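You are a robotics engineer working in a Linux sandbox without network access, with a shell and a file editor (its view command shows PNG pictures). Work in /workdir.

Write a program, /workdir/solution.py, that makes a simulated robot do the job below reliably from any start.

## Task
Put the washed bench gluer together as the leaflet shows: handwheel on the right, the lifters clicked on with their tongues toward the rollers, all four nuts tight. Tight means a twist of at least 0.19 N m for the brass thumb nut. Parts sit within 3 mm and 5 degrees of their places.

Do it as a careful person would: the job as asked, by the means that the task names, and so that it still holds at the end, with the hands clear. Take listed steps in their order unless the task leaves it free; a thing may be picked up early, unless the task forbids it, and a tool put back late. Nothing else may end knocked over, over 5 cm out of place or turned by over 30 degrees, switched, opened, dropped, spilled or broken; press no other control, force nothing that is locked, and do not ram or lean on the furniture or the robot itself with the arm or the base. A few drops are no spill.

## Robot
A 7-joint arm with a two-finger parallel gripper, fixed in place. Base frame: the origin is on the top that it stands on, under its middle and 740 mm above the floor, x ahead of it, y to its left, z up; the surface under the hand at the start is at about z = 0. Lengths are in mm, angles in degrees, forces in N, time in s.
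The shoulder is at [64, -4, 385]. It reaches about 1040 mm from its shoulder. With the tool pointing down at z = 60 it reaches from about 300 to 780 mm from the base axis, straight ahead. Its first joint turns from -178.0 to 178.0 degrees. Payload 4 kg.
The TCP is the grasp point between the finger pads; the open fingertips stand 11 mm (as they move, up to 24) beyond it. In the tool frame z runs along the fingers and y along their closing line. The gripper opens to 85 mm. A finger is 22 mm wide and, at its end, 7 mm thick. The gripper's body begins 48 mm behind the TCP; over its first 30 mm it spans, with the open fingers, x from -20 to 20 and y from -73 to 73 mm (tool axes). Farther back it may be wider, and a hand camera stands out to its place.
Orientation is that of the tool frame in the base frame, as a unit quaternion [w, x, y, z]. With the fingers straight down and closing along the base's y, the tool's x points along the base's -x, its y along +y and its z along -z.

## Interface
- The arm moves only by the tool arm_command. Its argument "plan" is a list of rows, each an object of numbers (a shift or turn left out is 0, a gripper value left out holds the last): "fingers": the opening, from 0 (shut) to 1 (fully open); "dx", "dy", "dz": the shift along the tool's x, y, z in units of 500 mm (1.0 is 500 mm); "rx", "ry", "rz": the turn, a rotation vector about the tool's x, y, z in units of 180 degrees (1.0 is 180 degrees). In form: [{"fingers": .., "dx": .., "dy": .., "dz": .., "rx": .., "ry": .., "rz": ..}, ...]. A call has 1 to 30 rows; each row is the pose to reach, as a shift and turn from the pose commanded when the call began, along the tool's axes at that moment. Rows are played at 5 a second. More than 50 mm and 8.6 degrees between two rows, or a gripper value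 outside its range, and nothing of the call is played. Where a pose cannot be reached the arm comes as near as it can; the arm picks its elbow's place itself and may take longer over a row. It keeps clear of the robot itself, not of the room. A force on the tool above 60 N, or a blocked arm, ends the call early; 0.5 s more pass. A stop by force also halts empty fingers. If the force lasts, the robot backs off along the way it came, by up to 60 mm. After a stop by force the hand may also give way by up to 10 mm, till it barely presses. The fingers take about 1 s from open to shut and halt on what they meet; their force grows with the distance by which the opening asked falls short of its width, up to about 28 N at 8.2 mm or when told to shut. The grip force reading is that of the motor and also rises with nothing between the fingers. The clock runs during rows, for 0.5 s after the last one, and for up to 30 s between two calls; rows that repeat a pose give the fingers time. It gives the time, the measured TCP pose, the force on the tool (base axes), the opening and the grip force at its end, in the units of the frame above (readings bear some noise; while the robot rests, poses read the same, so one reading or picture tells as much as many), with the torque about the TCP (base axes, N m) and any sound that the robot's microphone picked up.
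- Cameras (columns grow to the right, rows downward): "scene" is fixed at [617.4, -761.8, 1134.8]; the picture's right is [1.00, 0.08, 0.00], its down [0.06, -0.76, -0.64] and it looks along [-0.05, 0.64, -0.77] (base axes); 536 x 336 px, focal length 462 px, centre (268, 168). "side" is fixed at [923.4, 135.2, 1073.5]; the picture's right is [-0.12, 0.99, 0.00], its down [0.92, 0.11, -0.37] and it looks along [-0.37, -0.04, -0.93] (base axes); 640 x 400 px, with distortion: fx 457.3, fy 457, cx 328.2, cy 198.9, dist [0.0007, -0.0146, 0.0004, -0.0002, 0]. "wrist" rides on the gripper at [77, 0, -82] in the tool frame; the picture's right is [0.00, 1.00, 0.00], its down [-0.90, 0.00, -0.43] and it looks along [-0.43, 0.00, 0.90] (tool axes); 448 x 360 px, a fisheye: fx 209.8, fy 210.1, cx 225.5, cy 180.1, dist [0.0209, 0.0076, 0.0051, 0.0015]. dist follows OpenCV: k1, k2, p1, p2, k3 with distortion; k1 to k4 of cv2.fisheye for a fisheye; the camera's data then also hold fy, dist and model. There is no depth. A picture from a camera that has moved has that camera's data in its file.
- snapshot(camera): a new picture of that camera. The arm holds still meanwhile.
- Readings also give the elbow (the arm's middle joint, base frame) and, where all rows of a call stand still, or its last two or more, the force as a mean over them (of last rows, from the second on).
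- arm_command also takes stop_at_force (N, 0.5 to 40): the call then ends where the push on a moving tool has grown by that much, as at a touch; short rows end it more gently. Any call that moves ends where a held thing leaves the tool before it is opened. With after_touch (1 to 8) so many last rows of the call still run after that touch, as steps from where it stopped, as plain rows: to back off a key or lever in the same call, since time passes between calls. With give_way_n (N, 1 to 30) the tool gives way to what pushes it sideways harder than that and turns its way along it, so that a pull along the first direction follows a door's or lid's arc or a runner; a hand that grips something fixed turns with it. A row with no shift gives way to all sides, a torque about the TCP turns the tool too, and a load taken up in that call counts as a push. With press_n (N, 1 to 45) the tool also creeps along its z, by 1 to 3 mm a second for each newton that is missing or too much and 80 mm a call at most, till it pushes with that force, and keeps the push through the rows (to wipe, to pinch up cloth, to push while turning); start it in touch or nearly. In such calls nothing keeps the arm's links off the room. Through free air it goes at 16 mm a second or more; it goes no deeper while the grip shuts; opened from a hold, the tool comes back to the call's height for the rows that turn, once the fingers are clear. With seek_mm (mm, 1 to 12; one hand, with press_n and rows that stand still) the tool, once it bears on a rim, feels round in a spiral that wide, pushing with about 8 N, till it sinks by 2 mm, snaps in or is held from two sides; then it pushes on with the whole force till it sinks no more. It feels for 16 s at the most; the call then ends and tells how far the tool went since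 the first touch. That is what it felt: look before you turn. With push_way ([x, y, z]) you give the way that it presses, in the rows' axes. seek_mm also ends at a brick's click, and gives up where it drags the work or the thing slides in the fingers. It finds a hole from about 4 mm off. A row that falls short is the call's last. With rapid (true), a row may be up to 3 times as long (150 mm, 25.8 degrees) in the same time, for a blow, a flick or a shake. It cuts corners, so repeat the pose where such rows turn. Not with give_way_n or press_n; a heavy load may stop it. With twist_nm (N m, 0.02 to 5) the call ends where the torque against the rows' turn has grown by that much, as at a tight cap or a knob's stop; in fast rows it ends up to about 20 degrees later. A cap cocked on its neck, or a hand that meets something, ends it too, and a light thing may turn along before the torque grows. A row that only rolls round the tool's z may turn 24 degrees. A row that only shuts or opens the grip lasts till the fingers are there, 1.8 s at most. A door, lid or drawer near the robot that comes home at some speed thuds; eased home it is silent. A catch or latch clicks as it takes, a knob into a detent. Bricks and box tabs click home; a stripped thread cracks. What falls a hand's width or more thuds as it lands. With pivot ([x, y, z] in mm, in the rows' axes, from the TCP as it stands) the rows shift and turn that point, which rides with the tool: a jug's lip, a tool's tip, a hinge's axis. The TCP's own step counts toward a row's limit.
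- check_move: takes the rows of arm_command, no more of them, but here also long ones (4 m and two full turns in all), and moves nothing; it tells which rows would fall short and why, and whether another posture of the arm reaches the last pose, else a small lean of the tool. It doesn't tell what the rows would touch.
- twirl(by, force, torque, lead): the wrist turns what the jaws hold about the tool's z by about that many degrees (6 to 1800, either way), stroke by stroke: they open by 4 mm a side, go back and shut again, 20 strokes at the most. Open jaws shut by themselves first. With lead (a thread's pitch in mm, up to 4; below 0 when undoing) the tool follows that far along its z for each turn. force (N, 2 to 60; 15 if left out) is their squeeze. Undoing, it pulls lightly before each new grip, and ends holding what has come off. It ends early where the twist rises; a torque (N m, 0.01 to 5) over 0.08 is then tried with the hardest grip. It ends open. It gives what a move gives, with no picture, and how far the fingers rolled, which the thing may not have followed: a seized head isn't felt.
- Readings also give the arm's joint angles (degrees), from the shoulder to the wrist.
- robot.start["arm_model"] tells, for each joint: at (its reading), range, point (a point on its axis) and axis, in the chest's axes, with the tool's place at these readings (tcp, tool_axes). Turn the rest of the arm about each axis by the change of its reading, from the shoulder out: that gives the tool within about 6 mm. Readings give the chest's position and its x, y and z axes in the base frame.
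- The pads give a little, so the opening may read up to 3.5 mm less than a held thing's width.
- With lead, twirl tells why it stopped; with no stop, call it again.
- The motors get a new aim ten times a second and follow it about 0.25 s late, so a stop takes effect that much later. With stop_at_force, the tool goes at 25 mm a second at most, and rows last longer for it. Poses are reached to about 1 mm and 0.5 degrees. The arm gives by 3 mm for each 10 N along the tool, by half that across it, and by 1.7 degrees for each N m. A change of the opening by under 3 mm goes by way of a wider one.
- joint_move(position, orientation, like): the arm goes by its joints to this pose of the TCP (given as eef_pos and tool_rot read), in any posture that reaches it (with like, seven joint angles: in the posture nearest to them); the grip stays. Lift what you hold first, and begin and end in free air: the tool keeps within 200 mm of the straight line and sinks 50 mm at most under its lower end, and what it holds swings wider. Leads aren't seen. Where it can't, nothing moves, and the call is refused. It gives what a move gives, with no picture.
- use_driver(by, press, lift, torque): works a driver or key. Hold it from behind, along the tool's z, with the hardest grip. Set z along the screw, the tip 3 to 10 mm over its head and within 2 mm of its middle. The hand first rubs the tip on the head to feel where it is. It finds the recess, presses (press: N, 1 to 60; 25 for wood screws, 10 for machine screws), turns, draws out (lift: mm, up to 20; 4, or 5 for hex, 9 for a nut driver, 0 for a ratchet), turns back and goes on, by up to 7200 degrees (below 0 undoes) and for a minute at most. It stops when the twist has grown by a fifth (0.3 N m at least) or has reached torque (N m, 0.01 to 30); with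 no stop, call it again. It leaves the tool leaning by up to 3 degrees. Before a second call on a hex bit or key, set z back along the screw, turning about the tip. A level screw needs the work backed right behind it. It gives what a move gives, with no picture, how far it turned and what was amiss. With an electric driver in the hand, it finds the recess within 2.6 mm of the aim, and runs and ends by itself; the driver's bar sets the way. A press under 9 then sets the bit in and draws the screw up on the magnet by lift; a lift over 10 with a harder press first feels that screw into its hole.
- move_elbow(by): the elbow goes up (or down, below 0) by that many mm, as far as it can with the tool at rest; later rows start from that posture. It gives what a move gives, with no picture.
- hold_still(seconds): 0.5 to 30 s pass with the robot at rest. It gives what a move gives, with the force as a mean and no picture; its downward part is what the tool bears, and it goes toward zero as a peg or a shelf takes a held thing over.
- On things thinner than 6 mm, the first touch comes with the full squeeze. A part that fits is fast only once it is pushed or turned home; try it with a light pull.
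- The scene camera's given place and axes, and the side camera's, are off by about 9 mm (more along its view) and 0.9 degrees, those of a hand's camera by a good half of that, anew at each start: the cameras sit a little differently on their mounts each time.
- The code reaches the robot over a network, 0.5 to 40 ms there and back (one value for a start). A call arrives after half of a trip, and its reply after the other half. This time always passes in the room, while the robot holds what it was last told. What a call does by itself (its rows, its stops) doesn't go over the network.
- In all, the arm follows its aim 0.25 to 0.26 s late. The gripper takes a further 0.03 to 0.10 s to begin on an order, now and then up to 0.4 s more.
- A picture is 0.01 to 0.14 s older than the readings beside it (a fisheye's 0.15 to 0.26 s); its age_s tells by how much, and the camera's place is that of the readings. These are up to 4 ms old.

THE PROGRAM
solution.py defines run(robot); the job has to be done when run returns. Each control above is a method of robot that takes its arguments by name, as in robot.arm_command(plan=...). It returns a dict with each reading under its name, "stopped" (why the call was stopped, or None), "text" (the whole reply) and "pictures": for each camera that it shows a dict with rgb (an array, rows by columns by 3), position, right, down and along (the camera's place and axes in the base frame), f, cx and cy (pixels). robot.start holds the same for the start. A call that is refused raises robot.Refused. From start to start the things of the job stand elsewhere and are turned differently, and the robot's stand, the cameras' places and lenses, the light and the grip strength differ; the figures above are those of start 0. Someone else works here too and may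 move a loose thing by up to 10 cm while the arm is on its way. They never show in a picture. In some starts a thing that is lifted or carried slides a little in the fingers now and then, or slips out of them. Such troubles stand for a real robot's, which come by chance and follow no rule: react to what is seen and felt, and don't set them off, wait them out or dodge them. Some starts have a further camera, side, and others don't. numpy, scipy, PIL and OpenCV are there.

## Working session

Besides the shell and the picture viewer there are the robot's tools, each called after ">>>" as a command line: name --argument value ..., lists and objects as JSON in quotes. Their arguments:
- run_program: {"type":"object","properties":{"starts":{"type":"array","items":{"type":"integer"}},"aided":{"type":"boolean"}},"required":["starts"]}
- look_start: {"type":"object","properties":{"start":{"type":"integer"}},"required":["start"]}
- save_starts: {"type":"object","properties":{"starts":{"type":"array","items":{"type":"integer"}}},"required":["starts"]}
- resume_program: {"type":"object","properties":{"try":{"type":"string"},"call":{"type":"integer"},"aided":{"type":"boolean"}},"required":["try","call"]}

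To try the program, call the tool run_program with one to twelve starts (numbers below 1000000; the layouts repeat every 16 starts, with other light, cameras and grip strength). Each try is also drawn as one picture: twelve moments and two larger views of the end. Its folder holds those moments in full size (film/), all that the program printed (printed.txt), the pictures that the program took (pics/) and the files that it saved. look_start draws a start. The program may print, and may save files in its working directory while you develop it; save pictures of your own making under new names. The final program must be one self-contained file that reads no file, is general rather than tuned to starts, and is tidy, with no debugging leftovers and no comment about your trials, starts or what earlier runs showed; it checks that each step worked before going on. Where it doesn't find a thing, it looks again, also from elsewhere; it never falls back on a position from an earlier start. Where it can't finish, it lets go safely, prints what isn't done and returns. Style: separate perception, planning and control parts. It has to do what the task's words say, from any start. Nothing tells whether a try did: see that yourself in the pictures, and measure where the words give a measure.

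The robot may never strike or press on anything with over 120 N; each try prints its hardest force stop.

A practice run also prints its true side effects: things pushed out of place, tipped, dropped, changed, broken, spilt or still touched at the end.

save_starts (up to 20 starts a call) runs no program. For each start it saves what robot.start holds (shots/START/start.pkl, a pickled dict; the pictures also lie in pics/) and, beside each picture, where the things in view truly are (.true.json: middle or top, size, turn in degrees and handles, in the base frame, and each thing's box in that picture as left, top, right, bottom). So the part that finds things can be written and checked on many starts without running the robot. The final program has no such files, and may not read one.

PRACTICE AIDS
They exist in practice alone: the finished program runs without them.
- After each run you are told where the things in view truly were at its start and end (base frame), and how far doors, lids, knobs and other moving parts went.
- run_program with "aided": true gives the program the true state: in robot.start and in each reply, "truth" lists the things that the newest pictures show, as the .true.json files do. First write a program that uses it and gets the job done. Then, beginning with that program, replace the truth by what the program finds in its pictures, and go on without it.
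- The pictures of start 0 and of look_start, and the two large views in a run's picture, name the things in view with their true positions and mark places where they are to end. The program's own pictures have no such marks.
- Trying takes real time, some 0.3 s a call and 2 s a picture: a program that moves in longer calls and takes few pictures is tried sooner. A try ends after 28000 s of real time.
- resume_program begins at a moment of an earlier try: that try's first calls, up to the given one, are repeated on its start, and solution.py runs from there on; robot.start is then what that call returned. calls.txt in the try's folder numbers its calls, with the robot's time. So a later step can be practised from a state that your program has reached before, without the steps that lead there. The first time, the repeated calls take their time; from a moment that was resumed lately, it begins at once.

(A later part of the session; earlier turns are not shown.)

```bash
cd /workdir && cat src/d_percep.py src/e_find.py
```

```text
# ================================================================== perception

CAMERA_MOUNT = pose((77, 0, -82), turn_about(Y, -25.55) @ turn_about(Z, 90))


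def tones(rgb):
    """Each pixel's warmth, greenness and lightness, as logarithms: light and colour cast only shift them."""
    log = np.log(rgb + 6)
    return np.stack([log[..., 0] - log[..., 2], log[..., 1] - (log[..., 0] + log[..., 2]) / 2, log[..., 1]], -1)


def bench_tone(rgb):
    """The tones of the bench: the warmest of the common browns among these pixels."""
    found = tones(rgb.reshape(-1, 3))
    found = found[(np.abs(found[:, 1]) < 0.1) & (found[:, 2] > np.log(45))]
    counts, edges = np.histogram(found[:, 0], 70, (0.05, 0.75))
    counts = np.convolve(counts, np.hanning(11), "same")
    peaks = (counts >= np.roll(counts, 1)) & (counts >= np.roll(counts, -1)) & (counts >= 0.4 * counts.max())
    found = found[np.abs(found[:, 0] - edges[:-1][peaks][-1]) < 0.07]
    return np.r_[np.median(found[:, :2], 0), np.percentile(found[:, 2], 70)] if len(found) else np.array([0.3, 0, 4.9])


def paint_maps(rgb, bench):
    """How much each pixel looks like each paint, judged against the bench's tones."""
    warm, green, light = np.moveaxis(tones(cv2.GaussianBlur(rgb, (0, 0), 0.7)) - bench.astype(np.float32), -1, 0)
    blue = ramp(-warm, 0.5, 0.72) * ramp(green, 0.25, 0.15)
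    grey = ramp(-warm, 0.09, 0.18) * ramp(-warm, 0.8, 0.6) * ramp(np.abs(green), 0.18, 0.1)
    glint = ramp(rgb[..., :2].min(2), 225, 245)
    return {"blue": blue, "grey": grey, "steel": grey,
            "bench": ramp(np.abs(warm), 0.2, 0.1) * ramp(np.abs(green), 0.1, 0.05),
            "black": grey * (0.4 * ramp(light, 0.3, 0.0) + 0.6 * ramp(light, -0.3, -0.65)),
            "white": grey * ramp(light, -0.65, -0.3),
            "paper": grey * ramp(light, 0.05, 0.35),
            "brass": np.maximum(ramp(warm, 0.25, 0.45) * ramp(green, 0.02, 0.08), 0.6 * glint),
            "red": ramp(warm, 0.2, 0.4) * ramp(green, -0.08, -0.18),
            "wood": ramp(warm, 0.06, 0.16) * ramp(warm, 0.7, 0.5) * ramp(green, -0.08, -0.03)}


def sample(image, uv, how=cv2.INTER_LINEAR):
    uv = np.asarray(uv, np.float32)
    if uv.ndim == 2:
        return sample(image, uv[None], how)[0] if len(uv) else np.zeros((0,) + image.shape[2:])
    return cv2.remap(image, uv[..., 0], uv[..., 1], how)


class View:
    """A picture and its camera.  A picture from the hand also knows the tool's pose and opening."""

    def __init__(self, picture, opening=None, bench=None):
        self.rgb, self.bench = picture["rgb"].astype(np.float32), bench
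        u, _, vt = np.linalg.svd(np.array([picture[k] for k in ("right", "down", "along")]).T)
        self.given = pose(picture["position"], u @ vt)
        self.focus = np.array([picture["f"], picture.get("fy", picture["f"])])
        self.centre = np.array([picture["cx"], picture["cy"]])
        self.fisheye = picture.get("model") == "fisheye"
        self.dist = np.array(picture.get("dist", np.zeros(5)), float)
        self.opening = opening
        self.correct(np.eye(4), np.zeros(3), 7)

    def correct(self, mount, offset, margin=3):
        """Applies the mount's error (camera frame) and the readings' offset (base frame)."""
        self.pose = shifted(self.given, offset) @ mount
        self.eye = self.pose[:3, 3]
        self.tool = shifted(self.given, offset) @ inverse(CAMERA_MOUNT)
        self.clear = np.zeros(self.rgb.shape[:2], np.float32)
        self.clear[4:-4, 4:-4] = 1
        if self.fisheye:
            v, u = np.indices(self.clear.shape)
            self.clear[np.hypot(u - self.centre[0], v - self.centre[1]) > 1.07 * self.focus[0]] = 0
        if self.opening is not None:
            self.clear *= 1 - self.silhouette(hand_shape(self.opening).solids[:-2], self.tool, margin)

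    def paints(self):
        maps = paint_maps(self.rgb, bench_tone(self.rgb) if self.bench is None else self.bench)
        return {paint: (255 * m).astype(np.uint8) for paint, m in maps.items()}

    def paint_at(self, paint, uv):
        return sample(self.paints[paint], uv) / 255

    def slopes(self):
        """The products xx, xy and yy of the colours' relative slopes."""
        soft = cv2.GaussianBlur(self.rgb, (0, 0), 0.8)
        gx, gy = (cv2.Sobel(soft, -1, *d) / 8 / (soft.mean(2, keepdims=True) + 40) for d in ((1, 0), (0, 1)))
        return np.dstack([(gx * gx).mean(2), (gx * gy).mean(2), (gy * gy).mean(2)])

    def project(self, P, camera=None):
        camera = self.pose if camera is None else camera
        Q = (P - camera[:3, 3]) @ camera[:3, :3]
        k = self.dist
        if self.fisheye:
            r = np.hypot(Q[..., 0], Q[..., 1]) + 1e-9
            a = np.minimum(np.arctan2(r, Q[..., 2]), 1.45)
            scale = a * np.polyval([k[3], k[2], k[1], k[0], 1], a * a) / r
        else:
            depth = np.maximum(Q[..., 2], 1.0)
            scale = np.polyval([k[4], k[1], k[0], 1], np.minimum((Q[..., :2] ** 2).sum(-1) / depth ** 2, 1.0)) / depth
        return Q[..., :2] * scale[..., None] * self.focus + self.centre

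    def silhouette(self, solids, T, margin):
        mask = np.zeros(self.rgb.shape[:2], np.uint8)
        for solid in solids:
            uv = np.clip(self.project(apply(T, solid.wire)), -3000, 3000)
            cv2.fillConvexPoly(mask, cv2.convexHull(uv.round().astype(np.int32)), 1)
        return cv2.dilate(mask, np.ones((2 * margin + 1,) * 2, np.uint8))

    def sees(self, P, blockers=()):
        """Which points are in the picture and hidden neither by the hand nor by the given things."""
        seen = sample(self.clear, self.project(P)) > 0.99
        for thing in blockers:
            back = inverse(thing.T)
            eye, Q = apply(back, self.eye), apply(back, P)
            ray = unit(Q - eye)
            near = seen & (np.linalg.norm(eye - (ray @ eye)[:, None] * ray, axis=1) < thing.shape.radius + 1)
            if near.any():
                seen[near] = ~thing.shape.hides(eye, Q[near], -0.1)
        return seen


def visible_edges(shape, T, view, blockers):
    """The shape's edge points that the view shows, their directions, and a weight that is low where edges crowd."""
    eye = apply(inverse(T), view.eye)
    P, along = shape.edges(eye)
    keep = ~shape.hides(eye, P)
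    keep[keep] = view.sees(apply(T, P[keep]), blockers)
    P, along = P[keep], along[keep]
    uv = view.project(apply(T, P))
    step = view.project(apply(T, P + 0.1 * along)) - uv
    t = unit(step)
    weight = np.minimum(np.linalg.norm(step, axis=1) * 10 * shape.step / 2.5, 1.0)
    i, j = cKDTree(uv).query_pairs(3.5, output_type="ndarray").T
    across = np.abs((uv[i] - uv[j])[:, 0] * t[i, 1] - (uv[i] - uv[j])[:, 1] * t[i, 0])
    close = (across > 0.5) & (across < 2.2) & (np.abs((t[i] * t[j]).sum(1)) > 0.95)
    weight[np.union1d(i[close], j[close])] *= 0.2
    return P, along, weight


def measure_edges(view, W, along, reach):
    """Looks across each edge point for a step in colour: the picture's normal, the offset and the contrast."""
    uv = view.project(W)
    t = unit(view.project(W + 0.1 * along) - uv)
    n = np.c_[-t[:, 1], t[:, 0]]
    s = np.arange(-reach - 1.25, reach + 1.26, 0.25)
    lines = uv[:, None] + s[:, None] * n[:, None]
    profile = sum(sample(view.rgb, lines + k * t[:, None], cv2.INTER_CUBIC) for k in (-1, 0, 1)) / 3
    step, s = np.linalg.norm(profile[:, 6:] - profile[:, :-6], axis=2), s[3:-3]
    peak = (step[:, 1:-1] >= step[:, 2:]) & (step[:, 1:-1] > step[:, :-2])
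    merit = np.where(peak, np.sqrt(step[:, 1:-1]) * np.exp(-(s[1:-1] / reach) ** 2), 0)
    rows, i = np.arange(len(W)), merit.argmax(1) + 1
    a, b, c = step[rows, i - 1], step[rows, i], step[rows, i + 1]
    offset = s[i] + np.clip(0.125 * (a - c) / np.minimum(a - 2 * b + c, -1e-6), -0.2, 0.2)
    contrast = np.where(merit.max(1) > 0, b / (np.linalg.norm(profile[rows, i + 3], axis=1) + 60), 0)
    return n, offset, contrast


def slide_to_fit(shape, T, view, moves, blockers=()):
    """Of the poses that these moves (base frame) make of T, the one whose edges answer best to the picture."""
    P, along, weight = (a[::2] for a in visible_edges(shape, T, view, blockers))
    if len(P) < 5:
        return T
    poses = np.array(moves) @ T
    W = P @ poses[:, :3, :3].transpose(0, 2, 1) + poses[:, None, :3, 3]
    uv = view.project(W)
    tx, ty = np.moveaxis(unit(view.project(W + 0.1 * along @ poses[:, :3, :3].transpose(0, 2, 1)) - uv), -1, 0)
    xx, xy, yy = np.moveaxis(sample(view.slopes, uv), -1, 0)
    across = np.maximum(xx * ty * ty - 2 * xy * tx * ty + yy * tx * tx, 0)
    answer = ramp(np.sqrt(across) - np.sqrt(np.maximum(xx + yy - across, 0)), 0.005, 0.05) * sample(view.clear, uv)
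    return poses[(answer @ weight).argmax()]


def level_shifts(span, step):
    steps = np.arange(-span, span + step / 2, step)
    return [pose((x, y, 0)) for x in steps for y in steps]


def fit_pose(shape, T, views, slack, blockers=(), reaches=(4, 3, 2, 1.5), axes=np.eye(3), pivot=None):
    """Moves the shape till its edges lie on those in the pictures.

    slack: how far it may be off along (mm) and about (degrees) the given axes.
    """
    pivot = (shape.low + shape.high) / 2 if pivot is None else pivot
    prior, moved = 1 / np.maximum(np.r_[slack[:3], np.radians(slack[3:])], 1e-6) ** 2, np.zeros(6)
    for round_, reach in enumerate(reaches):
        if round_ % 2 == 0:
            edges = [visible_edges(shape, T, view, blockers) for view in views]
        centre, rows = apply(T, pivot), []
        for view, (P, along, weight) in zip(views, edges):
            if len(P) < 5:
                continue
            W = apply(T, P)
            n, offset, contrast = measure_edges(view, W, along @ T[:3, :3].T, reach)
            g = ((view.project(W + 0.01 * np.eye(3)[:, None]) - view.project(W)) * n).sum(2).T * 100
            rows.append(np.c_[g @ axes, np.cross(W - centre, g) @ axes, offset, weight * ramp(contrast, 0.03, 0.14)])
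        if not rows:
            break
        rows = np.vstack(rows)
        J, offset, weight, x = rows[:, :6], rows[:, 6], rows[:, 7], np.zeros(6)
        for i in range(5):
            w = weight / (1 + ((offset - J @ x) / (reach * (0.25 if i else 1.0))) ** 2)
            x = np.linalg.solve(J.T @ (J * w[:, None]) + np.diag(prior), J.T @ (w * offset) - prior * moved)
        moved += x
        T = pose(centre + axes @ x[:3], turn(axes @ x[3:])) @ pose(-centre) @ T
    return T


def evidence(shape, T, views, blockers=()):
    """The share of the shape's visible edges that the pictures show, the share of its skin in the right paint,
    and the share of it that the best view shows at all."""
    found = total = painted = skin = shown = 0.0
    for view in views:
        P, along, weight = visible_edges(shape, T, view, blockers)
        if len(P) < 5:
            continue
        play = np.clip(0.8 * view.focus[0] / np.linalg.norm(view.eye - apply(T, P.mean(0))), 1.0, 1.6)
        _, offset, contrast = measure_edges(view, apply(T, P), along @ T[:3, :3].T, 2.0 * play)
        found += (weight * ramp(contrast, 0.04, 0.1) * ramp(np.abs(offset) / play, 1.3, 0.6)).sum()
        total += weight.sum()
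        eye = apply(inverse(T), view.eye)
        facing = (unit(eye - shape.skin) * shape.skin_normals).sum(1)
        front = np.flatnonzero(facing > 0.15)
        front = front[~shape.hides(eye, shape.skin[front])]
        seen = front[view.sees(apply(T, shape.skin[front]), blockers)]
        shown = max(shown, facing[seen].sum() / (facing[front].sum() + 1e-9))
        area = facing / ((shape.skin - eye) ** 2).sum(1)
        for paint in set(shape.paint[seen]):
            i = seen[shape.paint[seen] == paint]
            painted += area[i] @ view.paint_at(paint, view.project(apply(T, shape.skin[i])))
            skin += area[i].sum()
    return found / (total + 3.0), painted / (skin + 1e-12), shown


def bench_around(thing, views, blockers):
    """The share of bare bench in a band around a thing's footprint, as far as the pictures show that band."""
    corners = apply(thing.T, thing.shape.corners)[:, :2]
    x, y = np.meshgrid(*[np.arange(a - 10, b + 10, 3.0) for a, b in zip(corners.min(0), corners.max(0))])
    outside = (np.c_[x.ravel(), y.ravel(), np.ones(x.size)] @ ConvexHull(corners).equations.T).max(1)
    band = np.c_[x.ravel(), y.ravel(), np.zeros(x.size)][(outside > 4) & (outside < 10)]
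    bare = seen = 0.1 * len(band)
    for view in views:
        shown = band[view.sees(band, [thing] + [t for t in blockers if t.kind is not LEAFLET])]
        bare, seen = bare + view.paint_at("bench", view.project(shown)).sum(), seen + len(shown)
    return bare / seen


class Chart:
    """A patch of the bench seen from straight above: the views' paints, laid on level planes and averaged."""

    def __init__(self, views, origin, half, cell, blockers=()):
        self.views, self.origin, self.cell, self.layers = views, origin, cell, {}
        self.grid = np.stack(np.meshgrid(*[np.arange(-h, h + cell / 2, cell) for h in half]), -1)
        self.clear = [(v.clear * np.prod([1 - v.silhouette(b.shape.solids, b.T, 0) for b in blockers], 0))
                      .astype(np.float32) for v in views]

    def layer(self, paint, z):
        if (paint, z) not in self.layers:
            P = apply(self.origin, np.dstack([self.grid, np.full(self.grid.shape[:2], z)]))
            total, weight = 0.0, 1e-3
            for view, clear in zip(self.views, self.clear):
                uv, off = view.project(P), view.eye - P
                span = np.linalg.norm(off, axis=-1)
                w = sample(clear, uv) * (view.focus[0] / span) ** 2 * (off[..., 2] / span) ** 2
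                total, weight = total + w * view.paint_at(paint, uv), weight + w
            self.layers[paint, z] = (total / weight).astype(np.float32)
        return self.layers[paint, z]

    def answers(self, paint, P, weights, yaws):
        """How a stencil (points with weights) answers to a paint, for each yaw and each cell."""
        r = int(np.linalg.norm(P[:, :2], axis=1).max() / self.cell) + 1
        answers = np.zeros((len(yaws), *self.grid.shape[:2]), np.float32)
        for (answer, yaw), z in itertools.product(zip(answers, yaws), np.unique(P[:, 2])):
            kernel, on = np.zeros((2 * r + 1,) * 2, np.float32), P[:, 2] == z
            i, j = ((P[on] @ turn_about(Z, yaw).T)[:, 1::-1] / self.cell).round().astype(int).T + r
            np.add.at(kernel, (i, j), weights[on])
            answer += cv2.filter2D(self.layer(paint, z), -1, kernel, borderType=cv2.BORDER_CONSTANT)
        return answers

    def peaks(self, answers, yaws, count, apart, least, merit=1.0):
        """The level poses at which the answers peak, ranked by answer times merit."""
        best, ranked = answers.max(0), (answers * merit).max(0)
        size = 2 * int(apart / self.cell) + 1
        highest = cv2.dilate(best, cv2.getStructuringElement(cv2.MORPH_ELLIPSE, (size, size)))
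        cells = sorted(zip(*np.nonzero((best == highest) & (best > least))), key=lambda cell: -ranked[cell])
        return [self.origin @ flat_pose(*self.grid[i, j], 0, yaws[answers[:, i, j].argmax()]) for i, j in cells[:count]]


def outline_stencil(kind, lie, cell, rim):
    """Points with positive weight over the thing's footprint and with negative weight just around it."""
    painted = Shape([s for s in kind.shape.solids if s.paint == kind.paint], step=8.0)
    corners = apply(lie, painted.corners)
    low, high = corners.min(0), corners.max(0)
    step = 0.7 * cell
    x, y = np.meshgrid(*[np.arange(low[i] - rim - step / 2, high[i] + rim + step, step) for i in (0, 1)])
    P = np.c_[x.ravel(), y.ravel(), np.full(x.size, round(0.4 * low[2] + 0.6 * min(high[2], 40)))]
    back = inverse(lie)
    inside = painted.hides(apply(back, 1e5 * Z), apply(back, P - 100 * Z), 0.0)
    gap = cv2.distanceTransform((~inside).reshape(x.shape).astype(np.uint8), cv2.DIST_L2, 3).ravel() * step
    around = (gap > cell) & (gap <= rim + cell)
    weights = inside / inside.sum() - 0.8 * around / around.sum()
    return P[weights != 0], weights[weights != 0]


def leaflet_stencil():
    def sheet(xs, zs):
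        return np.array([(x, -96 + z * 151 / 265, z) for x in xs for z in zs])
    heights = (25.0, 90.0, 170.0, 240.0)
    on = sheet(np.linspace(-200, 200, 21), heights)
    off = np.vstack([sheet((-250, -235, 235, 250), heights), sheet(np.linspace(-200, 200, 9), (290.0,)),
                     [(x, -115, 0) for x in np.linspace(-200, 200, 9)]])
    return np.vstack([on, off]), np.r_[np.full(len(on), 1 / len(on)), np.full(len(off), -0.8 / len(off))]


def guess_frames(views, centre, half):
    """The two likeliest rough poses of the frame; each may be turned by half a turn."""
    chart, yaws = Chart(views, flat_pose(*centre[:2]), (half, half), 6.0), np.arange(0, 180, 4.0)
    return chart.peaks(chart.answers("grey", *outline_stencil(FRAME, np.eye(4), 6.0, 40.0), yaws), yaws, 2, 120, 0.25)


def sight_frame(view, T):
    """The frame near T as one view shows it, while the camera's mounting is not yet known well."""
    tries = []
    for rise in (0, -8, 8):
        U = slide_to_fit(FRAME.shape, shifted(T, rise * Z), view, level_shifts(22, 2.0))
        U = fit_pose(FRAME.shape, U, [view], (10, 10, 10, 2, 2, 4), reaches=(5, 4, 3, 2, 1.5, 1.5))
        tries.append(Thing(FRAME, U, evidence(FRAME.shape, U, [view])[0], view))
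        if tries[-1].score > 0.72:
            break
    return max(tries, key=lambda t: t.score)


def find_frame(view, centre):
    """The frame anywhere around centre, or None."""
    tries = [sight_frame(view, guess @ flat_pose(0, -8, 0, yaw) @ pose(8 * Y))
             for guess in guess_frames([view], centre, 330) for yaw in (0, 180)]
    return max((t for t in tries if t.score > 0.55), key=lambda t: t.score, default=None)


def solve_mount(sightings, offset):
    """The hand camera's mounting error and the frame's level pose that explain all sightings of the frame."""
    P = FRAME.shape.points[::len(FRAME.shape.points) // 40]
    marks = []
    for sighting in sightings:
        view, W = sighting.view, apply(sighting.T, P)
        seen = view.sees(W)
        marks.append((view, P[seen], view.project(W[seen])))

    def unpack(x):
        return pose(x[:3], turn(np.radians(x[3:6]))), flat_pose(*x[6:])

    def misfit(x):
        mount, T = unpack(x)
        off = [(v.project(apply(T, Q), shifted(v.given, offset) @ mount) - uv).ravel() for v, Q, uv in marks]
        return np.concatenate(off + [x[:3] / 15, x[3:6] / 1.5, x[8:9] / 0.15])

    T = sightings[0].T
    return unpack(least_squares(misfit, np.r_[np.zeros(6), T[:2, 3], 0, yaw_of(T)], loss="soft_l1", f_scale=0.5).x)


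def find_leaflet(views, frame):
    """The leaflet's stand behind the frame, or None."""
    chart, yaws = Chart(views, frame.T @ pose(300 * Y), (560, 340), 10.0), np.arange(-44, 45, 4.0)
    tries = []
    for T in chart.peaks(chart.answers("paper", *leaflet_stencil(), yaws), yaws, 3, 50, 0.1):
        T = fit_pose(LEAFLET.shape, T, views, (20, 20, 0, 0, 0, 6), [frame], reaches=(8, 6, 4, 3, 2, 2))
        tries.append(Thing(LEAFLET, T, evidence(LEAFLET.shape, T, views, [frame])[0]))
    return max(tries, key=lambda t: t.score, default=None)


def bench_tone_around(view, frame):
    P = apply(frame.T, [(x, y, 0) for x in range(-250, 251, 6) for y in range(-160, 131, 6)])
    return bench_tone(sample(view.rgb, view.project(P[view.sees(P, [frame])])))


def best_views(views, point, blockers, count):
    """The views that show a point largest, from directions that differ."""
    merit = {v: v.focus[0] / np.linalg.norm(v.eye - point) * unit(v.eye - point)[2]
             for v in views if v.sees(point[None], blockers)[0]}
    chosen = []
    while merit and len(chosen) < count:
        chosen.append(max(merit, key=merit.get))
        seen_from = unit(chosen[-1].eye - point)
        merit = {v: m * (0.6 + 0.4 * ramp(degrees_apart(unit(v.eye - point), seen_from), 0, 30))
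                 for v, m in merit.items() if v is not chosen[-1]}
    return chosen


def judge(kind, T, views, blockers, expected=False):
    """How well the pictures bear out a thing at T, from 0 to 1.

    Sheen can wash out a paint, so clear edges will do, the more so where the thing is expected.
    """
    edges, paint, shown = evidence(kind.shape, T, views, blockers)
    return edges * max(ramp(paint, 0.05, 0.55), ramp(edges + 0.17 * expected, 0.62, 0.86)) * ramp(shown, 0.1, 0.35)


def fit_thing(kind, starts, views, blockers, expected=False):
    """The thing that fits the views best near one of these poses; it keeps its height and lean if that will do."""
    def fits(poses, slack):
        poses = [fit_pose(kind.shape, T, views, slack, blockers, (4, 3, 2.5, 2, 1.5, 1.5), pivot=kind.middle)
                 for T in poses]
        return sorted((Thing(kind, T, judge(kind, T, views, blockers, expected)) for T in poses), key=lambda t: -t.score)

    def slid(T):
        middle = apply(T, kind.middle)
        moves = [shift @ pose(middle, turn_about(Z, yaw)) @ pose(-middle)
                 for shift in level_shifts(12, 2.0) for yaw in ((0,) if kind.spin is Z else (-6, 0, 6))]
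        return slide_to_fit(kind.shape, T, views[0], moves, blockers)

    level, free = (6, 6, 0.3, 0.2, 0.2, 8), (6, 6, 6, 6, 6, 8)
    tries = fits(starts, level)
    if 0.2 < tries[0].score < 0.78:
        tries = sorted(tries + fits([slid(t.T) for t in tries[:2]], level), key=lambda t: -t.score)
    if 0.15 < tries[0].score < 0.78:
        freed = fits([t.T for t in tries[:3]], free)[0]
        lowest = apply(freed.T, kind.shape.corners)[:, 2].min()
        borne = lowest < 4 or any(gap(kind.shape, freed.T, t, 4.0) < 3 for t in blockers)
        if freed.score > tries[0].score + 0.08 and lowest > -2.5 and borne:
            return freed
    return tries[0]


def likelihood(thing):
    """A fit's score, raised with the edges that it shows from above: of two fits alike, the richer is the truer."""
    eye = apply(inverse(thing.T), thing.middle + (60, 40, 250))
    return thing.score * np.sum(~thing.shape.hides(eye, thing.shape.points)) ** 0.3


@functools.lru_cache(maxsize=None)
def stencil_for(kind, lie, cell):
    return outline_stencil(kind, kind.lies[lie], cell, 7.0)


def candidates(kind, chart, blockers, lie, wanted):
    """Things of a kind that the chart and its views may show in one way of lying, till enough are found."""
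    length = np.ptp(kind.shape.corners[:, :2], axis=0).max()
    turns = (0,) if lie == 0 and kind.turns_alike else (0, 180)
    steps = 1 if kind.spin is Z and lie == 0 else int(np.clip(length / 5, 12, 30))
    yaws = np.arange(steps * len(turns)) * 180 / steps
    P, weights = stencil_for(kind, lie, chart.cell)
    bench = chart.answers("bench", P, np.minimum(weights, 0) / np.minimum(weights, 0).sum(), yaws)
    found = []
    for place in chart.peaks(chart.answers(kind.paint, P, weights, yaws), yaws, 20, 0.35 * length, 0.13, ramp(bench, -0.1, 0.65)):
        starts = [Thing(kind, place @ flat_pose(0, 0, z - kind.heights[0], yaw) @ kind.lies[lie])
                  for yaw in turns for z in (kind.heights if lie == 0 else kind.heights[:1])]
        views = best_views(chart.views, apply(place, kind.shape.high[2] * Z), blockers, 3)
        if views and not all(overlaps(t, blockers + [t for t in found if t.score > 0.7]) for t in starts):
            found.append(fit_thing(kind, [t.T for t in starts], views, blockers))
            found[-1].score *= ramp(bench_around(found[-1], views, blockers), 0.25, 0.6)
        if len(found) > wanted + 4 or sum(t.score > 0.7 for t in found) >= wanted:
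            break
    return found


def fit_held(kind, in_hand, pads, view, blockers):
    """A held thing as a view shows it, given its last pose in the tool frame and the pads' middle there.

    The pads leave it few ways to move, so a freer fit is taken only where it explains the picture clearly better.
    """
    def fit(start, slack, price):
        U = fit_pose(kind.shape, start, [view], slack, blockers, (5, 4, 3, 2, 1.5, 1.5), axes, pivot)
        deeper = ramp((pads - apply(inverse(view.tool) @ U, pivot))[2], 1.5, 4.0)
        found = Thing(kind, U, judge(kind, U, [view], blockers, True) - price - 0.12 * deeper)
        log("   fit", found.score + price, apply(inverse(view.tool) @ U, pivot) - pads, np.degrees(rotvec_of(axes.T @ U[:3, :3] @ T[:3, :3].T @ axes))[1])
        return found

    T, axes, pivot = view.tool @ in_hand, view.tool[:3, :3], apply(inverse(in_hand), pads)
    fits = [Thing(kind, T, judge(kind, T, [view], blockers, True) - 0.03),
            fit(T, (2, 0, 0, 0, 0, 0), 0.0), fit(T, (4, 0, 4, 0, 6, 0), 0.08)]
    if max(t.score for t in fits) < 0.55:
        at = view.tool @ pose(pads)
        slides = [at @ pose((x, 0, z), turn_about(Y, tilt)) @ inverse(at)
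                  for x in np.arange(-12, 12.1, 1.5) for z in range(-3, 13, 3) for tilt in range(-28, 29, 4)]
        fits.append(fit(slide_to_fit(kind.shape, T, view, slides, blockers), (4, 0, 4, 0, 6, 0), 0.12))
    return max(fits, key=lambda t: t.score)


def fit_seated(kind, goal, views, blockers, rises=(0,)):
    """A part in its guides as the views show it: it may stand too high or be tipped, but hardly sit off to a side."""
    poses = [fit_pose(kind.shape, shifted(goal, rise * Z), views, (0.4, 0.4, 4, 2, 2, 0.4), blockers, (4, 3, 2, 1.5, 1.5))
             for rise in rises]
    return max((Thing(kind, T, judge(kind, T, views, blockers, True)) for T in poses), key=lambda t: t.score)


def highest_rise(thing, goal):
    """How far the thing's highest-standing end is above where it would be at the goal."""
    ends = np.array([(x, y, 0) for x in (thing.shape.low[0], thing.shape.high[0]) for y in (thing.shape.low[1], thing.shape.high[1])])
    ends = ends * (1, thing.kind.spin is not X, 1)
    return (apply(thing.T, ends) - apply(goal, ends))[:, 2].max()
```

```bash
cd /workdir && cat src/e_search.py src/f_scene.py src/g_plan.py
```

```text
def changes(before, after, place):
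    """How much each pixel of a view differs from an earlier view from nearly the same spot; shade counts less."""
    marks = place + 50.0 * np.array(list(itertools.product((-1, 1), repeat=3)))
    warp = np.linalg.lstsq(np.c_[after.project(marks), np.ones(8)], before.project(marks), rcond=None)[0].T
    aligned = cv2.warpAffine(before.rgb, warp, after.clear.shape[::-1], flags=cv2.INTER_LINEAR | cv2.WARP_INVERSE_MAP)
    old, new = (tones(cv2.GaussianBlur(rgb, (0, 0), 0.8)) for rgb in (aligned, after.rgb))
    new -= np.median((new - old)[after.clear > 0], 0)
    near = np.ones((3, 3), np.uint8)
    more, less = (new - cv2.dilate(old, near)) / (0.12, 0.08, 0.2), (cv2.erode(old, near) - new) / (0.12, 0.08, 0.4)
    return ramp(np.maximum(more, less).max(2), 0.3, 0.9)


def paint_votes(kind, view, known, changed=None):
    """How much each pixel speaks for (up to 0.6) or against (down to -0.4) a thing not yet known being seen there."""
    paint = view.paints[kind.paint] / 255
    if changed is not None:
        return (changed * (0.25 + 0.75 * paint) - 0.4).astype(np.float32)
    greys = {"grey", "steel", "white", "black", "paper"}
    alike = greys if kind.paint in greys else {kind.paint}
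    explained = sum(view.silhouette([s for s in t.shape.solids if s.paint in alike], t.T, 1) for t in known) > 0
    return np.where(explained & (paint > 0.4), 0.15 * (paint - 0.4), paint - 0.4).astype(np.float32)


class Volume:
    """A block of space in cells: each one's distance from the known things, and each view's vote on it."""

    def __init__(self, views, votes, low, high, cell, known):
        self.views, self.low, self.cell = views, np.asarray(low, float), cell
        self.points = np.stack(np.meshgrid(*[np.arange(a, b + cell, cell) for a, b in zip(low, high)], indexing="ij"), -1)
        self.size = self.points.shape[:3]
        chunks = np.array_split(self.points.reshape(-1, 3), self.points.size // 12000 + 1)
        self.free = np.concatenate([np.min([P[:, 2]] + [t.shape.clearance(apply(inverse(t.T), P)) for t in known], 0)
                                    for P in chunks])
        self.votes = np.vstack([np.transpose([v.sees(P, known) * sample(m, v.project(P)) for v, m in zip(views, votes)])
                                for P in chunks]).astype(np.float32)

    def best_place(self, size):
        """The middle of the cube of this size with the most votes, and their mean."""
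        total = (self.votes.sum(1) * (self.free > 0)).reshape(self.size)
        total = gaussian_filter(total, 0.25 * size / self.cell, mode="constant")
        return self.points[np.unravel_index(total.argmax(), self.size)], total.max()

    def merit(self, P, N, R, middles):
        """How well surface points with normals, turned by each R about each middle, fit the votes and rest on something."""
        W = P @ R.transpose(0, 2, 1) + middles[:, None]
        cells = np.rint((W - self.low) / self.cell).astype(np.int32)
        index = np.ravel_multi_index(np.moveaxis(cells, -1, 0), self.size, mode="clip")
        outside = ((cells < 0) | (cells >= self.size)).any(2)
        toward = unit(np.array([v.eye for v in self.views]) - middles[:, None]) @ R
        facing = np.maximum(N @ toward.transpose(0, 2, 1), 0)
        free = self.free[index]
        return (4 * (facing * self.votes[index]).mean((1, 2)) - outside.mean(1)
                - 2 * ramp(-free, 0.5 * self.cell, 2 * self.cell).mean(1) - 0.2 * ramp(free.min(1), self.cell, 4 * self.cell))


def likely_poses(kind, volume, place, count):
    """Unlike poses near a place that suit a volume's votes, found by climbing from many random ones."""
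    rng, shape = np.random.default_rng(0), kind.shape
    pick = rng.permutation(np.flatnonzero(shape.paint == kind.paint))[:110]
    P, N = shape.skin[pick] - kind.middle, shape.skin_normals[pick]
    extent = np.linalg.norm(P, axis=1).max()
    R = Rotation.from_quat(rng.normal(size=(2400, 4))).as_matrix()
    middles = place + rng.normal(size=(2400, 3)) * 0.25 * extent
    merits = volume.merit(P, N, R, middles)
    for step, keep in ((0.25, 1200), (0.17, 600), (0.11, 300), (0.07, 300), (0.04, 300)):
        for _ in range(8):
            turned = Rotation.from_rotvec(step * rng.normal(size=middles.shape)).as_matrix() @ R
            moved = middles + 0.5 * step * extent * rng.normal(size=middles.shape)
            tried = volume.merit(P, N, turned, moved)
            better = tried > merits
            R[better], middles[better], merits[better] = turned[better], moved[better], tried[better]
        best = np.argsort(-merits)[:keep]
        R, middles, merits = R[best], middles[best], merits[best]
    poses = []
    for T in (pose(middle, turned) @ pose(-kind.middle) for middle, turned in zip(middles, R)):
        if len(poses) < count and not any(alike_poses(kind, T, other) for other in poses):
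            poses.append(T)
    return poses


def alike_poses(kind, A, B):
    """Whether two poses put a thing in nearly the same room."""
    marks = kind.shape.corners if kind.spin is None else np.outer((-12, 12), kind.spin) + kind.middle
    return any(np.linalg.norm(apply(A @ twin, marks) - apply(B, marks), axis=1).max() < 5.0 for twin in kind.twins)


def fit_anyhow(kind, place, views, votes, known):
    """The thing near a place that fits the views best, however it may lie on or against the known things."""
    half = np.linalg.norm(kind.shape.high - kind.shape.low) * 0.6 + 12
    low, high = place - half, place + half
    low[2], high[2] = max(low[2], -6), min(high[2], 170)
    near = [t for t in known if t.shape.clearance(apply(inverse(t.T), [place]))[0] < half + 80]
    volume = Volume(views, votes, low, high, max(half / 24, 2.0), near)

    def fit(T, reaches):
        T = fit_pose(kind.shape, T, views, (5, 5, 5, 12, 12, 12), near, reaches, pivot=kind.middle)
        room = min([apply(T, kind.shape.corners)[:, 2].min()] + [gap(kind.shape, T, t, 10.0) for t in near])
        return Thing(kind, T, judge(kind, T, views, near, True) * ramp(room, -7, -2) * ramp(room, 12, 4))

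    tries = sorted((fit(T, (5, 4, 3, 2)) for T in likely_poses(kind, volume, place, 30)), key=likelihood, reverse=True)
    starts = [t.T for t in tries[:6]] + [tries[0].T @ kind.turned(axis, 180) for axis in (X, Y, Z) if kind.spin is not Z]
    return max((fit(T, (4, 3, 2.5, 2, 1.5, 1.5)) for T in starts), key=likelihood)


class Scene:
    """What is known of the bench: fixed things, fitted parts, loose things, and doubtful sightings."""

    CERTAIN, SURE, DOUBTFUL = 0.7, 0.55, 0.3
    SEARCH_ORDER = (TABLE, GLUE_ROLLER, FEED_ROLLER, TROUGH, ROLLER_REST, TABLE_REST, BLOCK, LIFTER, NUT, STRAP)

    def __init__(self):
        self.frame, self.bare = None, []
        self.fixed = [Thing(STAND, np.eye(4)), Thing(POST, flat_pose(-70, 175))]
        self.fitted, self.loose, self.hints = [], [], []

    def things(self, *without):
        return [t for t in self.fixed + self.fitted + self.loose if t not in without]

    def missing(self, kind, trust=SURE):
        return kind.count - sum(t.kind is kind and t.trust >= trust for t in self.loose + self.fitted)

    def review(self, view):
        """Refits the loose things that a view shows from close by, and forgets those that are gone."""
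        for thing in [t for t in self.loose if np.linalg.norm(view.eye - t.middle) < 290]:
            others, kind = self.things(thing), thing.kind
            if evidence(kind.shape, thing.T, [view], others)[2] > 0.45:
                about = pose(thing.middle, turn_about(Z, 180)) @ pose(-thing.middle)
                found = fit_thing(kind, [thing.T] + [about @ thing.T] * (not kind.turns_alike), [view], others, True)
                if found.score > min(0.5, 0.8 * thing.score):
                    thing.T, thing.score, thing.view = found.T, found.score, view
                elif found.score < self.DOUBTFUL:
                    self.loose.remove(thing)

    def discover(self, views, origin, half, fallen=False):
        """Looks in a patch of the bench for the things that are missing or not certain."""
        chart = Chart(views, origin, half, 2.5, self.fixed + self.fitted)
        for kind in self.SEARCH_ORDER:
            missing = self.missing(kind, self.CERTAIN)
            if missing > 0:
                found = [thing for lie in range(kind.distinct_lies if fallen else 1)
                         for thing in candidates(kind, chart, self.things(), lie, missing)]
                for thing in sorted(found, key=likelihood, reverse=True):
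                    if thing.score > self.DOUBTFUL and not overlaps(thing, self.things()):
                        self.add(thing)

    def add(self, thing):
        """Notes a sighting: as a loose thing, or as a hint if it is doubtful or all of its kind are certain already."""
        wanted = thing.score > self.SURE and (thing.score > self.CERTAIN or self.missing(thing.kind, self.CERTAIN) > 0)
        (self.loose if wanted else self.hints).append(thing)

    def map_bare_bench(self, views):
        """Notes spots of bench, each with the distance to the nearest edge or thing that is not a known part."""
        chart = Chart(views, self.frame.T, (600, 300), 5.0, self.fixed)
        spots = apply(chart.origin, np.dstack([chart.grid, np.zeros(chart.grid.shape[:2])]))
        bare = chart.layer("bench", 0) > 0.5
        for part in (t for t in self.loose if t.kind in PARTS and t.kind is not TABLE):
            bare |= part.shape.clearance(apply(inverse(part.T), spots.reshape(-1, 3))).reshape(bare.shape) < 12
        bare = np.pad(cv2.medianBlur(bare.astype(np.uint8), 3), 1)
        room = cv2.distanceTransform(bare, cv2.DIST_L2, 5)[1:-1, 1:-1] * chart.cell
        self.bare = [(p, r) for p, r in zip(spots[::3, ::3].reshape(-1, 3), room[::3, ::3].ravel()) if r > 25]

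    def outline(self):
        return ConvexHull([spot[:2] for spot, _ in self.bare]).equations

    def inland(self, point):
        """How far a point is from the edge of the bench, as far as that has been seen."""
        return 25 - (self.outline @ (*point[:2], 1)).max()


# ==================================================================== planning

class Trouble(Exception):
    """A step did not go as it should."""


class Reach:
    """What the arm reaches with its elbow up.

    A tool pose has six coordinates here, in which straight lines keep the joints in range: the wrist's bearing
    and radius about the first joint, the TCP's height, the tool's lean (two) and its roll.
    """

    DOWN = np.diag([1.0, -1.0, -1.0])
    NEAREST, FARTHEST = 258.0, 722.0
    MOST_SWING, LEAST_BEND, MOST_BEND, MOST_ROLL = 85.0, 16.0, 108.0, 163.0
    LINK_RADII = np.r_[np.full(5, 80.0), np.linspace(80, 58, 8)]

    def __init__(self, start):
        model = start["arm_model"]
        points = np.array(model["point"] + [model["tcp"]]) + start["chest position"]
        self.shoulder = np.r_[points[0, :2], points[1, 2]]
        self.upper, self.fore, self.hand = np.linalg.norm(np.diff(points[1::2], axis=0), axis=1)
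        self.points, self.axes, self.angles = points, np.array(model["axis"]), np.radians(model["at"])

    def wrist(self, T):
        return T[:3, 3] - self.hand * T[:3, 2]

    def coordinates(self, T):
        off = self.wrist(T) - self.shoulder
        bearing = np.arctan2(off[1], off[0])
        R = turn(-bearing * Z) @ T[:3, :3]
        lean = unit([R[1, 2], -R[0, 2], 0]) * np.arccos(np.clip(-R[2, 2], -1, 1))
        x = turn(-lean) @ R[:, 0]
        return np.array([bearing, np.hypot(off[0], off[1]), T[2, 3], lean[0], lean[1], np.arctan2(x[1], x[0])])

    def pose_at(self, coordinates):
        """The pose with these coordinates, drawn in or pushed out to where the wrist can be."""
        bearing, radius, height, lean_x, lean_y, roll = coordinates
        R = turn(bearing * Z) @ turn((lean_x, lean_y, 0)) @ turn(roll * Z) @ self.DOWN
        rise = height - self.hand * R[2, 2] - self.shoulder[2]
        radius = np.clip(radius, *np.sqrt(np.maximum(np.square([self.NEAREST - 4, self.FARTHEST + 3]) - rise ** 2, 0)))
        return pose(self.shoulder + (radius * np.cos(bearing), radius * np.sin(bearing), rise) + self.hand * R[:, 2], R)

    def elbow(self, T):
        off = self.wrist(T) - self.shoulder
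        span = np.linalg.norm(off)
        along = (self.upper ** 2 - self.fore ** 2 + span ** 2) / (2 * span)
        up = unit(Z - off * off[2] / span ** 2)
        return self.shoulder + along * off / span + np.sqrt(max(self.upper ** 2 - along ** 2, 0)) * up

    def joints(self, T):
        """Roughly the joint angles at T."""
        bearing, *_, roll = np.degrees(self.coordinates(T))
        elbow, outward = self.elbow(T), turn_about(Z, bearing)
        upper, fore = (np.degrees(np.arctan2(d @ outward[:, 0], d[2])) for d in (elbow - self.shoulder, self.wrist(T) - elbow))
        R = (outward @ turn_about(Y, fore)).T @ T[:3, :3]
        side = 1 if R[0, 2] >= 0 else -1
        swing, twist = np.degrees([np.arctan2(side * R[1, 2], side * R[0, 2]), np.arctan2(side * R[2, 1], -side * R[2, 0])])
        return np.array([bearing, upper, 0, (fore - upper) % 360, -swing, side * degrees_apart(R[:, 2], Z),
                         roll + (-twist - roll) % 360 - 180])

    def strain(self, T):
        """A cost that grows toward the arm's limits and toward a straight wrist, and is infinite beyond them.

        With the wrist nearly straight or bent backward, the tool must not lean out of the arm's plane.
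        """
        span = np.linalg.norm(self.wrist(T) - self.shoulder)
        if not self.NEAREST <= span <= self.FARTHEST:
            return np.inf
        bearing, _, _, _, swing, bend, roll = self.joints(T)
        sideways = abs(bend * np.sin(np.radians(swing)))
        if (abs(bearing) > 150 or abs(swing) > self.MOST_SWING or abs(roll) > self.MOST_ROLL
                or not -20 < bend < self.MOST_BEND or (bend < self.LEAST_BEND and sideways > 4)):
            return np.inf
        return (3 * ramp(self.MOST_ROLL - abs(roll), 35, 0) + 9 * ramp(bend - self.LEAST_BEND, 10, -20)
                + ramp(self.MOST_SWING - abs(swing), 35, 0) + 2 * ramp(self.FARTHEST - span, 25, 0) + 2 * ramp(span - self.NEAREST, 32, 0))

    def links(self, T, elbow=None):
        """Points along the upper arm and the forearm."""
        elbow = self.elbow(T) if elbow is None else elbow
        return np.vstack([np.linspace(self.shoulder, elbow, 8)[3:], np.linspace(elbow, self.wrist(T), 8)])

    def chain(self, angles):
        """A point on each joint's axis followed by the TCP, and the axes, at these joint angles."""
        points, axes = self.points.copy(), self.axes.copy()
        for i, angle in enumerate(angles - self.angles):
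            R = turn(axes[i] * angle)
            points[i:], axes[i:] = points[i] + (points[i:] - points[i]) @ R.T, axes[i:] @ R.T
        return points, axes

    def drifting_elbows(self, joints, path):
        """Where the elbow will be along a path: the arm takes the least joint motion, so a roll swings it aside."""
        angles = np.radians(joints)
        points, axes = self.chain(angles)
        for A, B in zip(path, path[1:]):
            jacobian = np.c_[np.cross(axes, points[-1] - points[:-1]), axes].T
            angles = angles + np.linalg.pinv(jacobian) @ np.r_[B[:3, 3] - A[:3, 3], rotvec_of(B[:3, :3] @ A[:3, :3].T)]
            points, axes = self.chain(angles)
            yield points[3]


class Space:
    """The free room among some things on the bench, for the hand and what it carries."""

    WALL_BEHIND_FRAME = 460.0

    def __init__(self, reach, things, level):
        self.reach, self.things, self.level = reach, things, level
        self.tall = [t for t in things if t.kind in (LEAFLET, POST)]
        self.frames = [inverse(t.T) for t in things if t.kind is FRAME]

    def wall_gaps(self, P):
        return self.WALL_BEHIND_FRAME - apply(self.frames[0], P)[:, 1] if self.frames else np.full(len(P), 1e3)

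    def room(self, shape, T, horizon):
        corners = apply(T, shape.corners)
        least = min(horizon, corners[:, 2].min() - self.level, self.wall_gaps(corners).min())
        return min([least] + [gap(shape, T, thing, horizon) for thing in self.things])

    def link_gaps(self, T, elbow=None):
        """The gaps between the arm's links and each of the wall and the tall things."""
        links = self.reach.links(T, elbow)
        gaps = [self.wall_gaps(links)] + [t.shape.clearance(apply(inverse(t.T), links)) for t in self.tall]
        return (np.array(gaps) - self.reach.LINK_RADII).min(1)

    def arm_room(self, T, opening, horizon, load=None):
        """The least gap around the hand, the arm, and a load given as (shape, pose in the tool frame)."""
        least = min(self.room(hand_shape(opening), T, horizon), self.link_gaps(T).min())
        return least if load is None else min(least, self.room(load[0], T @ load[1], horizon))

    def stretch(self, joints, path):
        """How many steps of a path can be gone before the drifting elbow must be brought back over the arm."""
        for i, (T, elbow) in enumerate(zip(path[1:], self.reach.drifting_elbows(joints, path))):
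            most_off, margin = (170.0, 45.0) if i >= 3 else (np.inf, 12.0)
            if (np.linalg.norm(elbow - self.reach.elbow(T)) > most_off
                    or (self.link_gaps(T, elbow) < np.minimum(margin, self.link_gaps(T) - 12)).any()):
                return i
        return len(path) - 1

    def leg(self, a, b):
        steps = np.abs(b - a) / (25 / max(a[1], b[1]), 25, 25, 0.08, 0.08, 0.12)
        return [self.reach.pose_at(s) for s in np.linspace(a, b, int(np.linalg.norm(steps)) + 2)[1:]]

    def route(self, A, B, opening, load=None, last_joint=0.0):
        """Poses that lead from A to B: up, across at the lowest free height, and down.  None if there is no way."""
        a, b = self.reach.coordinates(A), self.reach.coordinates(B)
        a[5] += 2 * np.pi * round((np.radians(last_joint) - a[5]) / (2 * np.pi))
        rooms = [self.arm_room(T, opening, 30.0, load) - 2.0 for T in (A, B)]
        if distance(A, B) < 25 and angle_between(A, B) < 10 and abs(a[5] - b[5]) < 1:
            return [B]
        for margin in (22.0, 10.0, 3.0):
            for height in np.arange(min(a[2], b[2]), max(a[2], b[2], 420) + 30, 30):
                over_a, over_b = (np.r_[s[:2], max(s[2], height), s[3:]] for s in (a, b))
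                legs = (self.leg(a, over_a), self.leg(over_a, over_b), self.leg(over_b, b))
                needs = (min(margin, rooms[0]), margin, min(margin, rooms[1]))
                if all(self.arm_room(T, opening, margin, load) >= needs[i] for i in (1, 0, 2) for T in legs[i]):
                    return sum(legs, [])[:-1] + [B]
        return None

    def viewpoints(self, target, span, now, wish=None):
        """Tool poses from which the hand camera looks at target, the handiest first.

        wish: the tool's lean toward the robot and its roll; without one, upright and rolled as it is now.
        """
        off, firm = target - self.reach.shoulder, 3 if wish else 1
        wish = wish or (0, np.degrees(self.reach.coordinates(now)[5]))
        options = []
        for lean, roll, far in itertools.product((0, -12, 12, -25, 25, -40), range(-150, 151, 25), (1.0, 1.25, 1.6)):
            R = (turn(np.arctan2(off[1], off[0]) * Z) @ turn_about(Y, lean) @ turn_about(Z, roll)
                 @ self.reach.DOWN @ CAMERA_MOUNT[:3, :3])
            T = pose(target - far * span * R[:, 2], R) @ inverse(CAMERA_MOUNT)
            cost = (self.reach.strain(T) + firm * (0.15 * abs(lean - wish[0]) + abs(np.radians(roll - wish[1])))
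                    + 25 * (far - 1) + 0.25 * max(degrees_apart(R[:, 2], -Z) - 30, 0))
            if np.isfinite(cost):
                options.append((cost, T))
        for _, T in sorted(options, key=lambda option: option[0]):
            eye = apply(T, CAMERA_MOUNT[:3, 3])
            hidden = any(t.shape.hides(apply(inverse(t.T), eye), apply(inverse(t.T), [target]))[0] for t in self.tall)
            if not hidden and self.arm_room(T, 85, 30.0) >= 27.0:
                yield T
```

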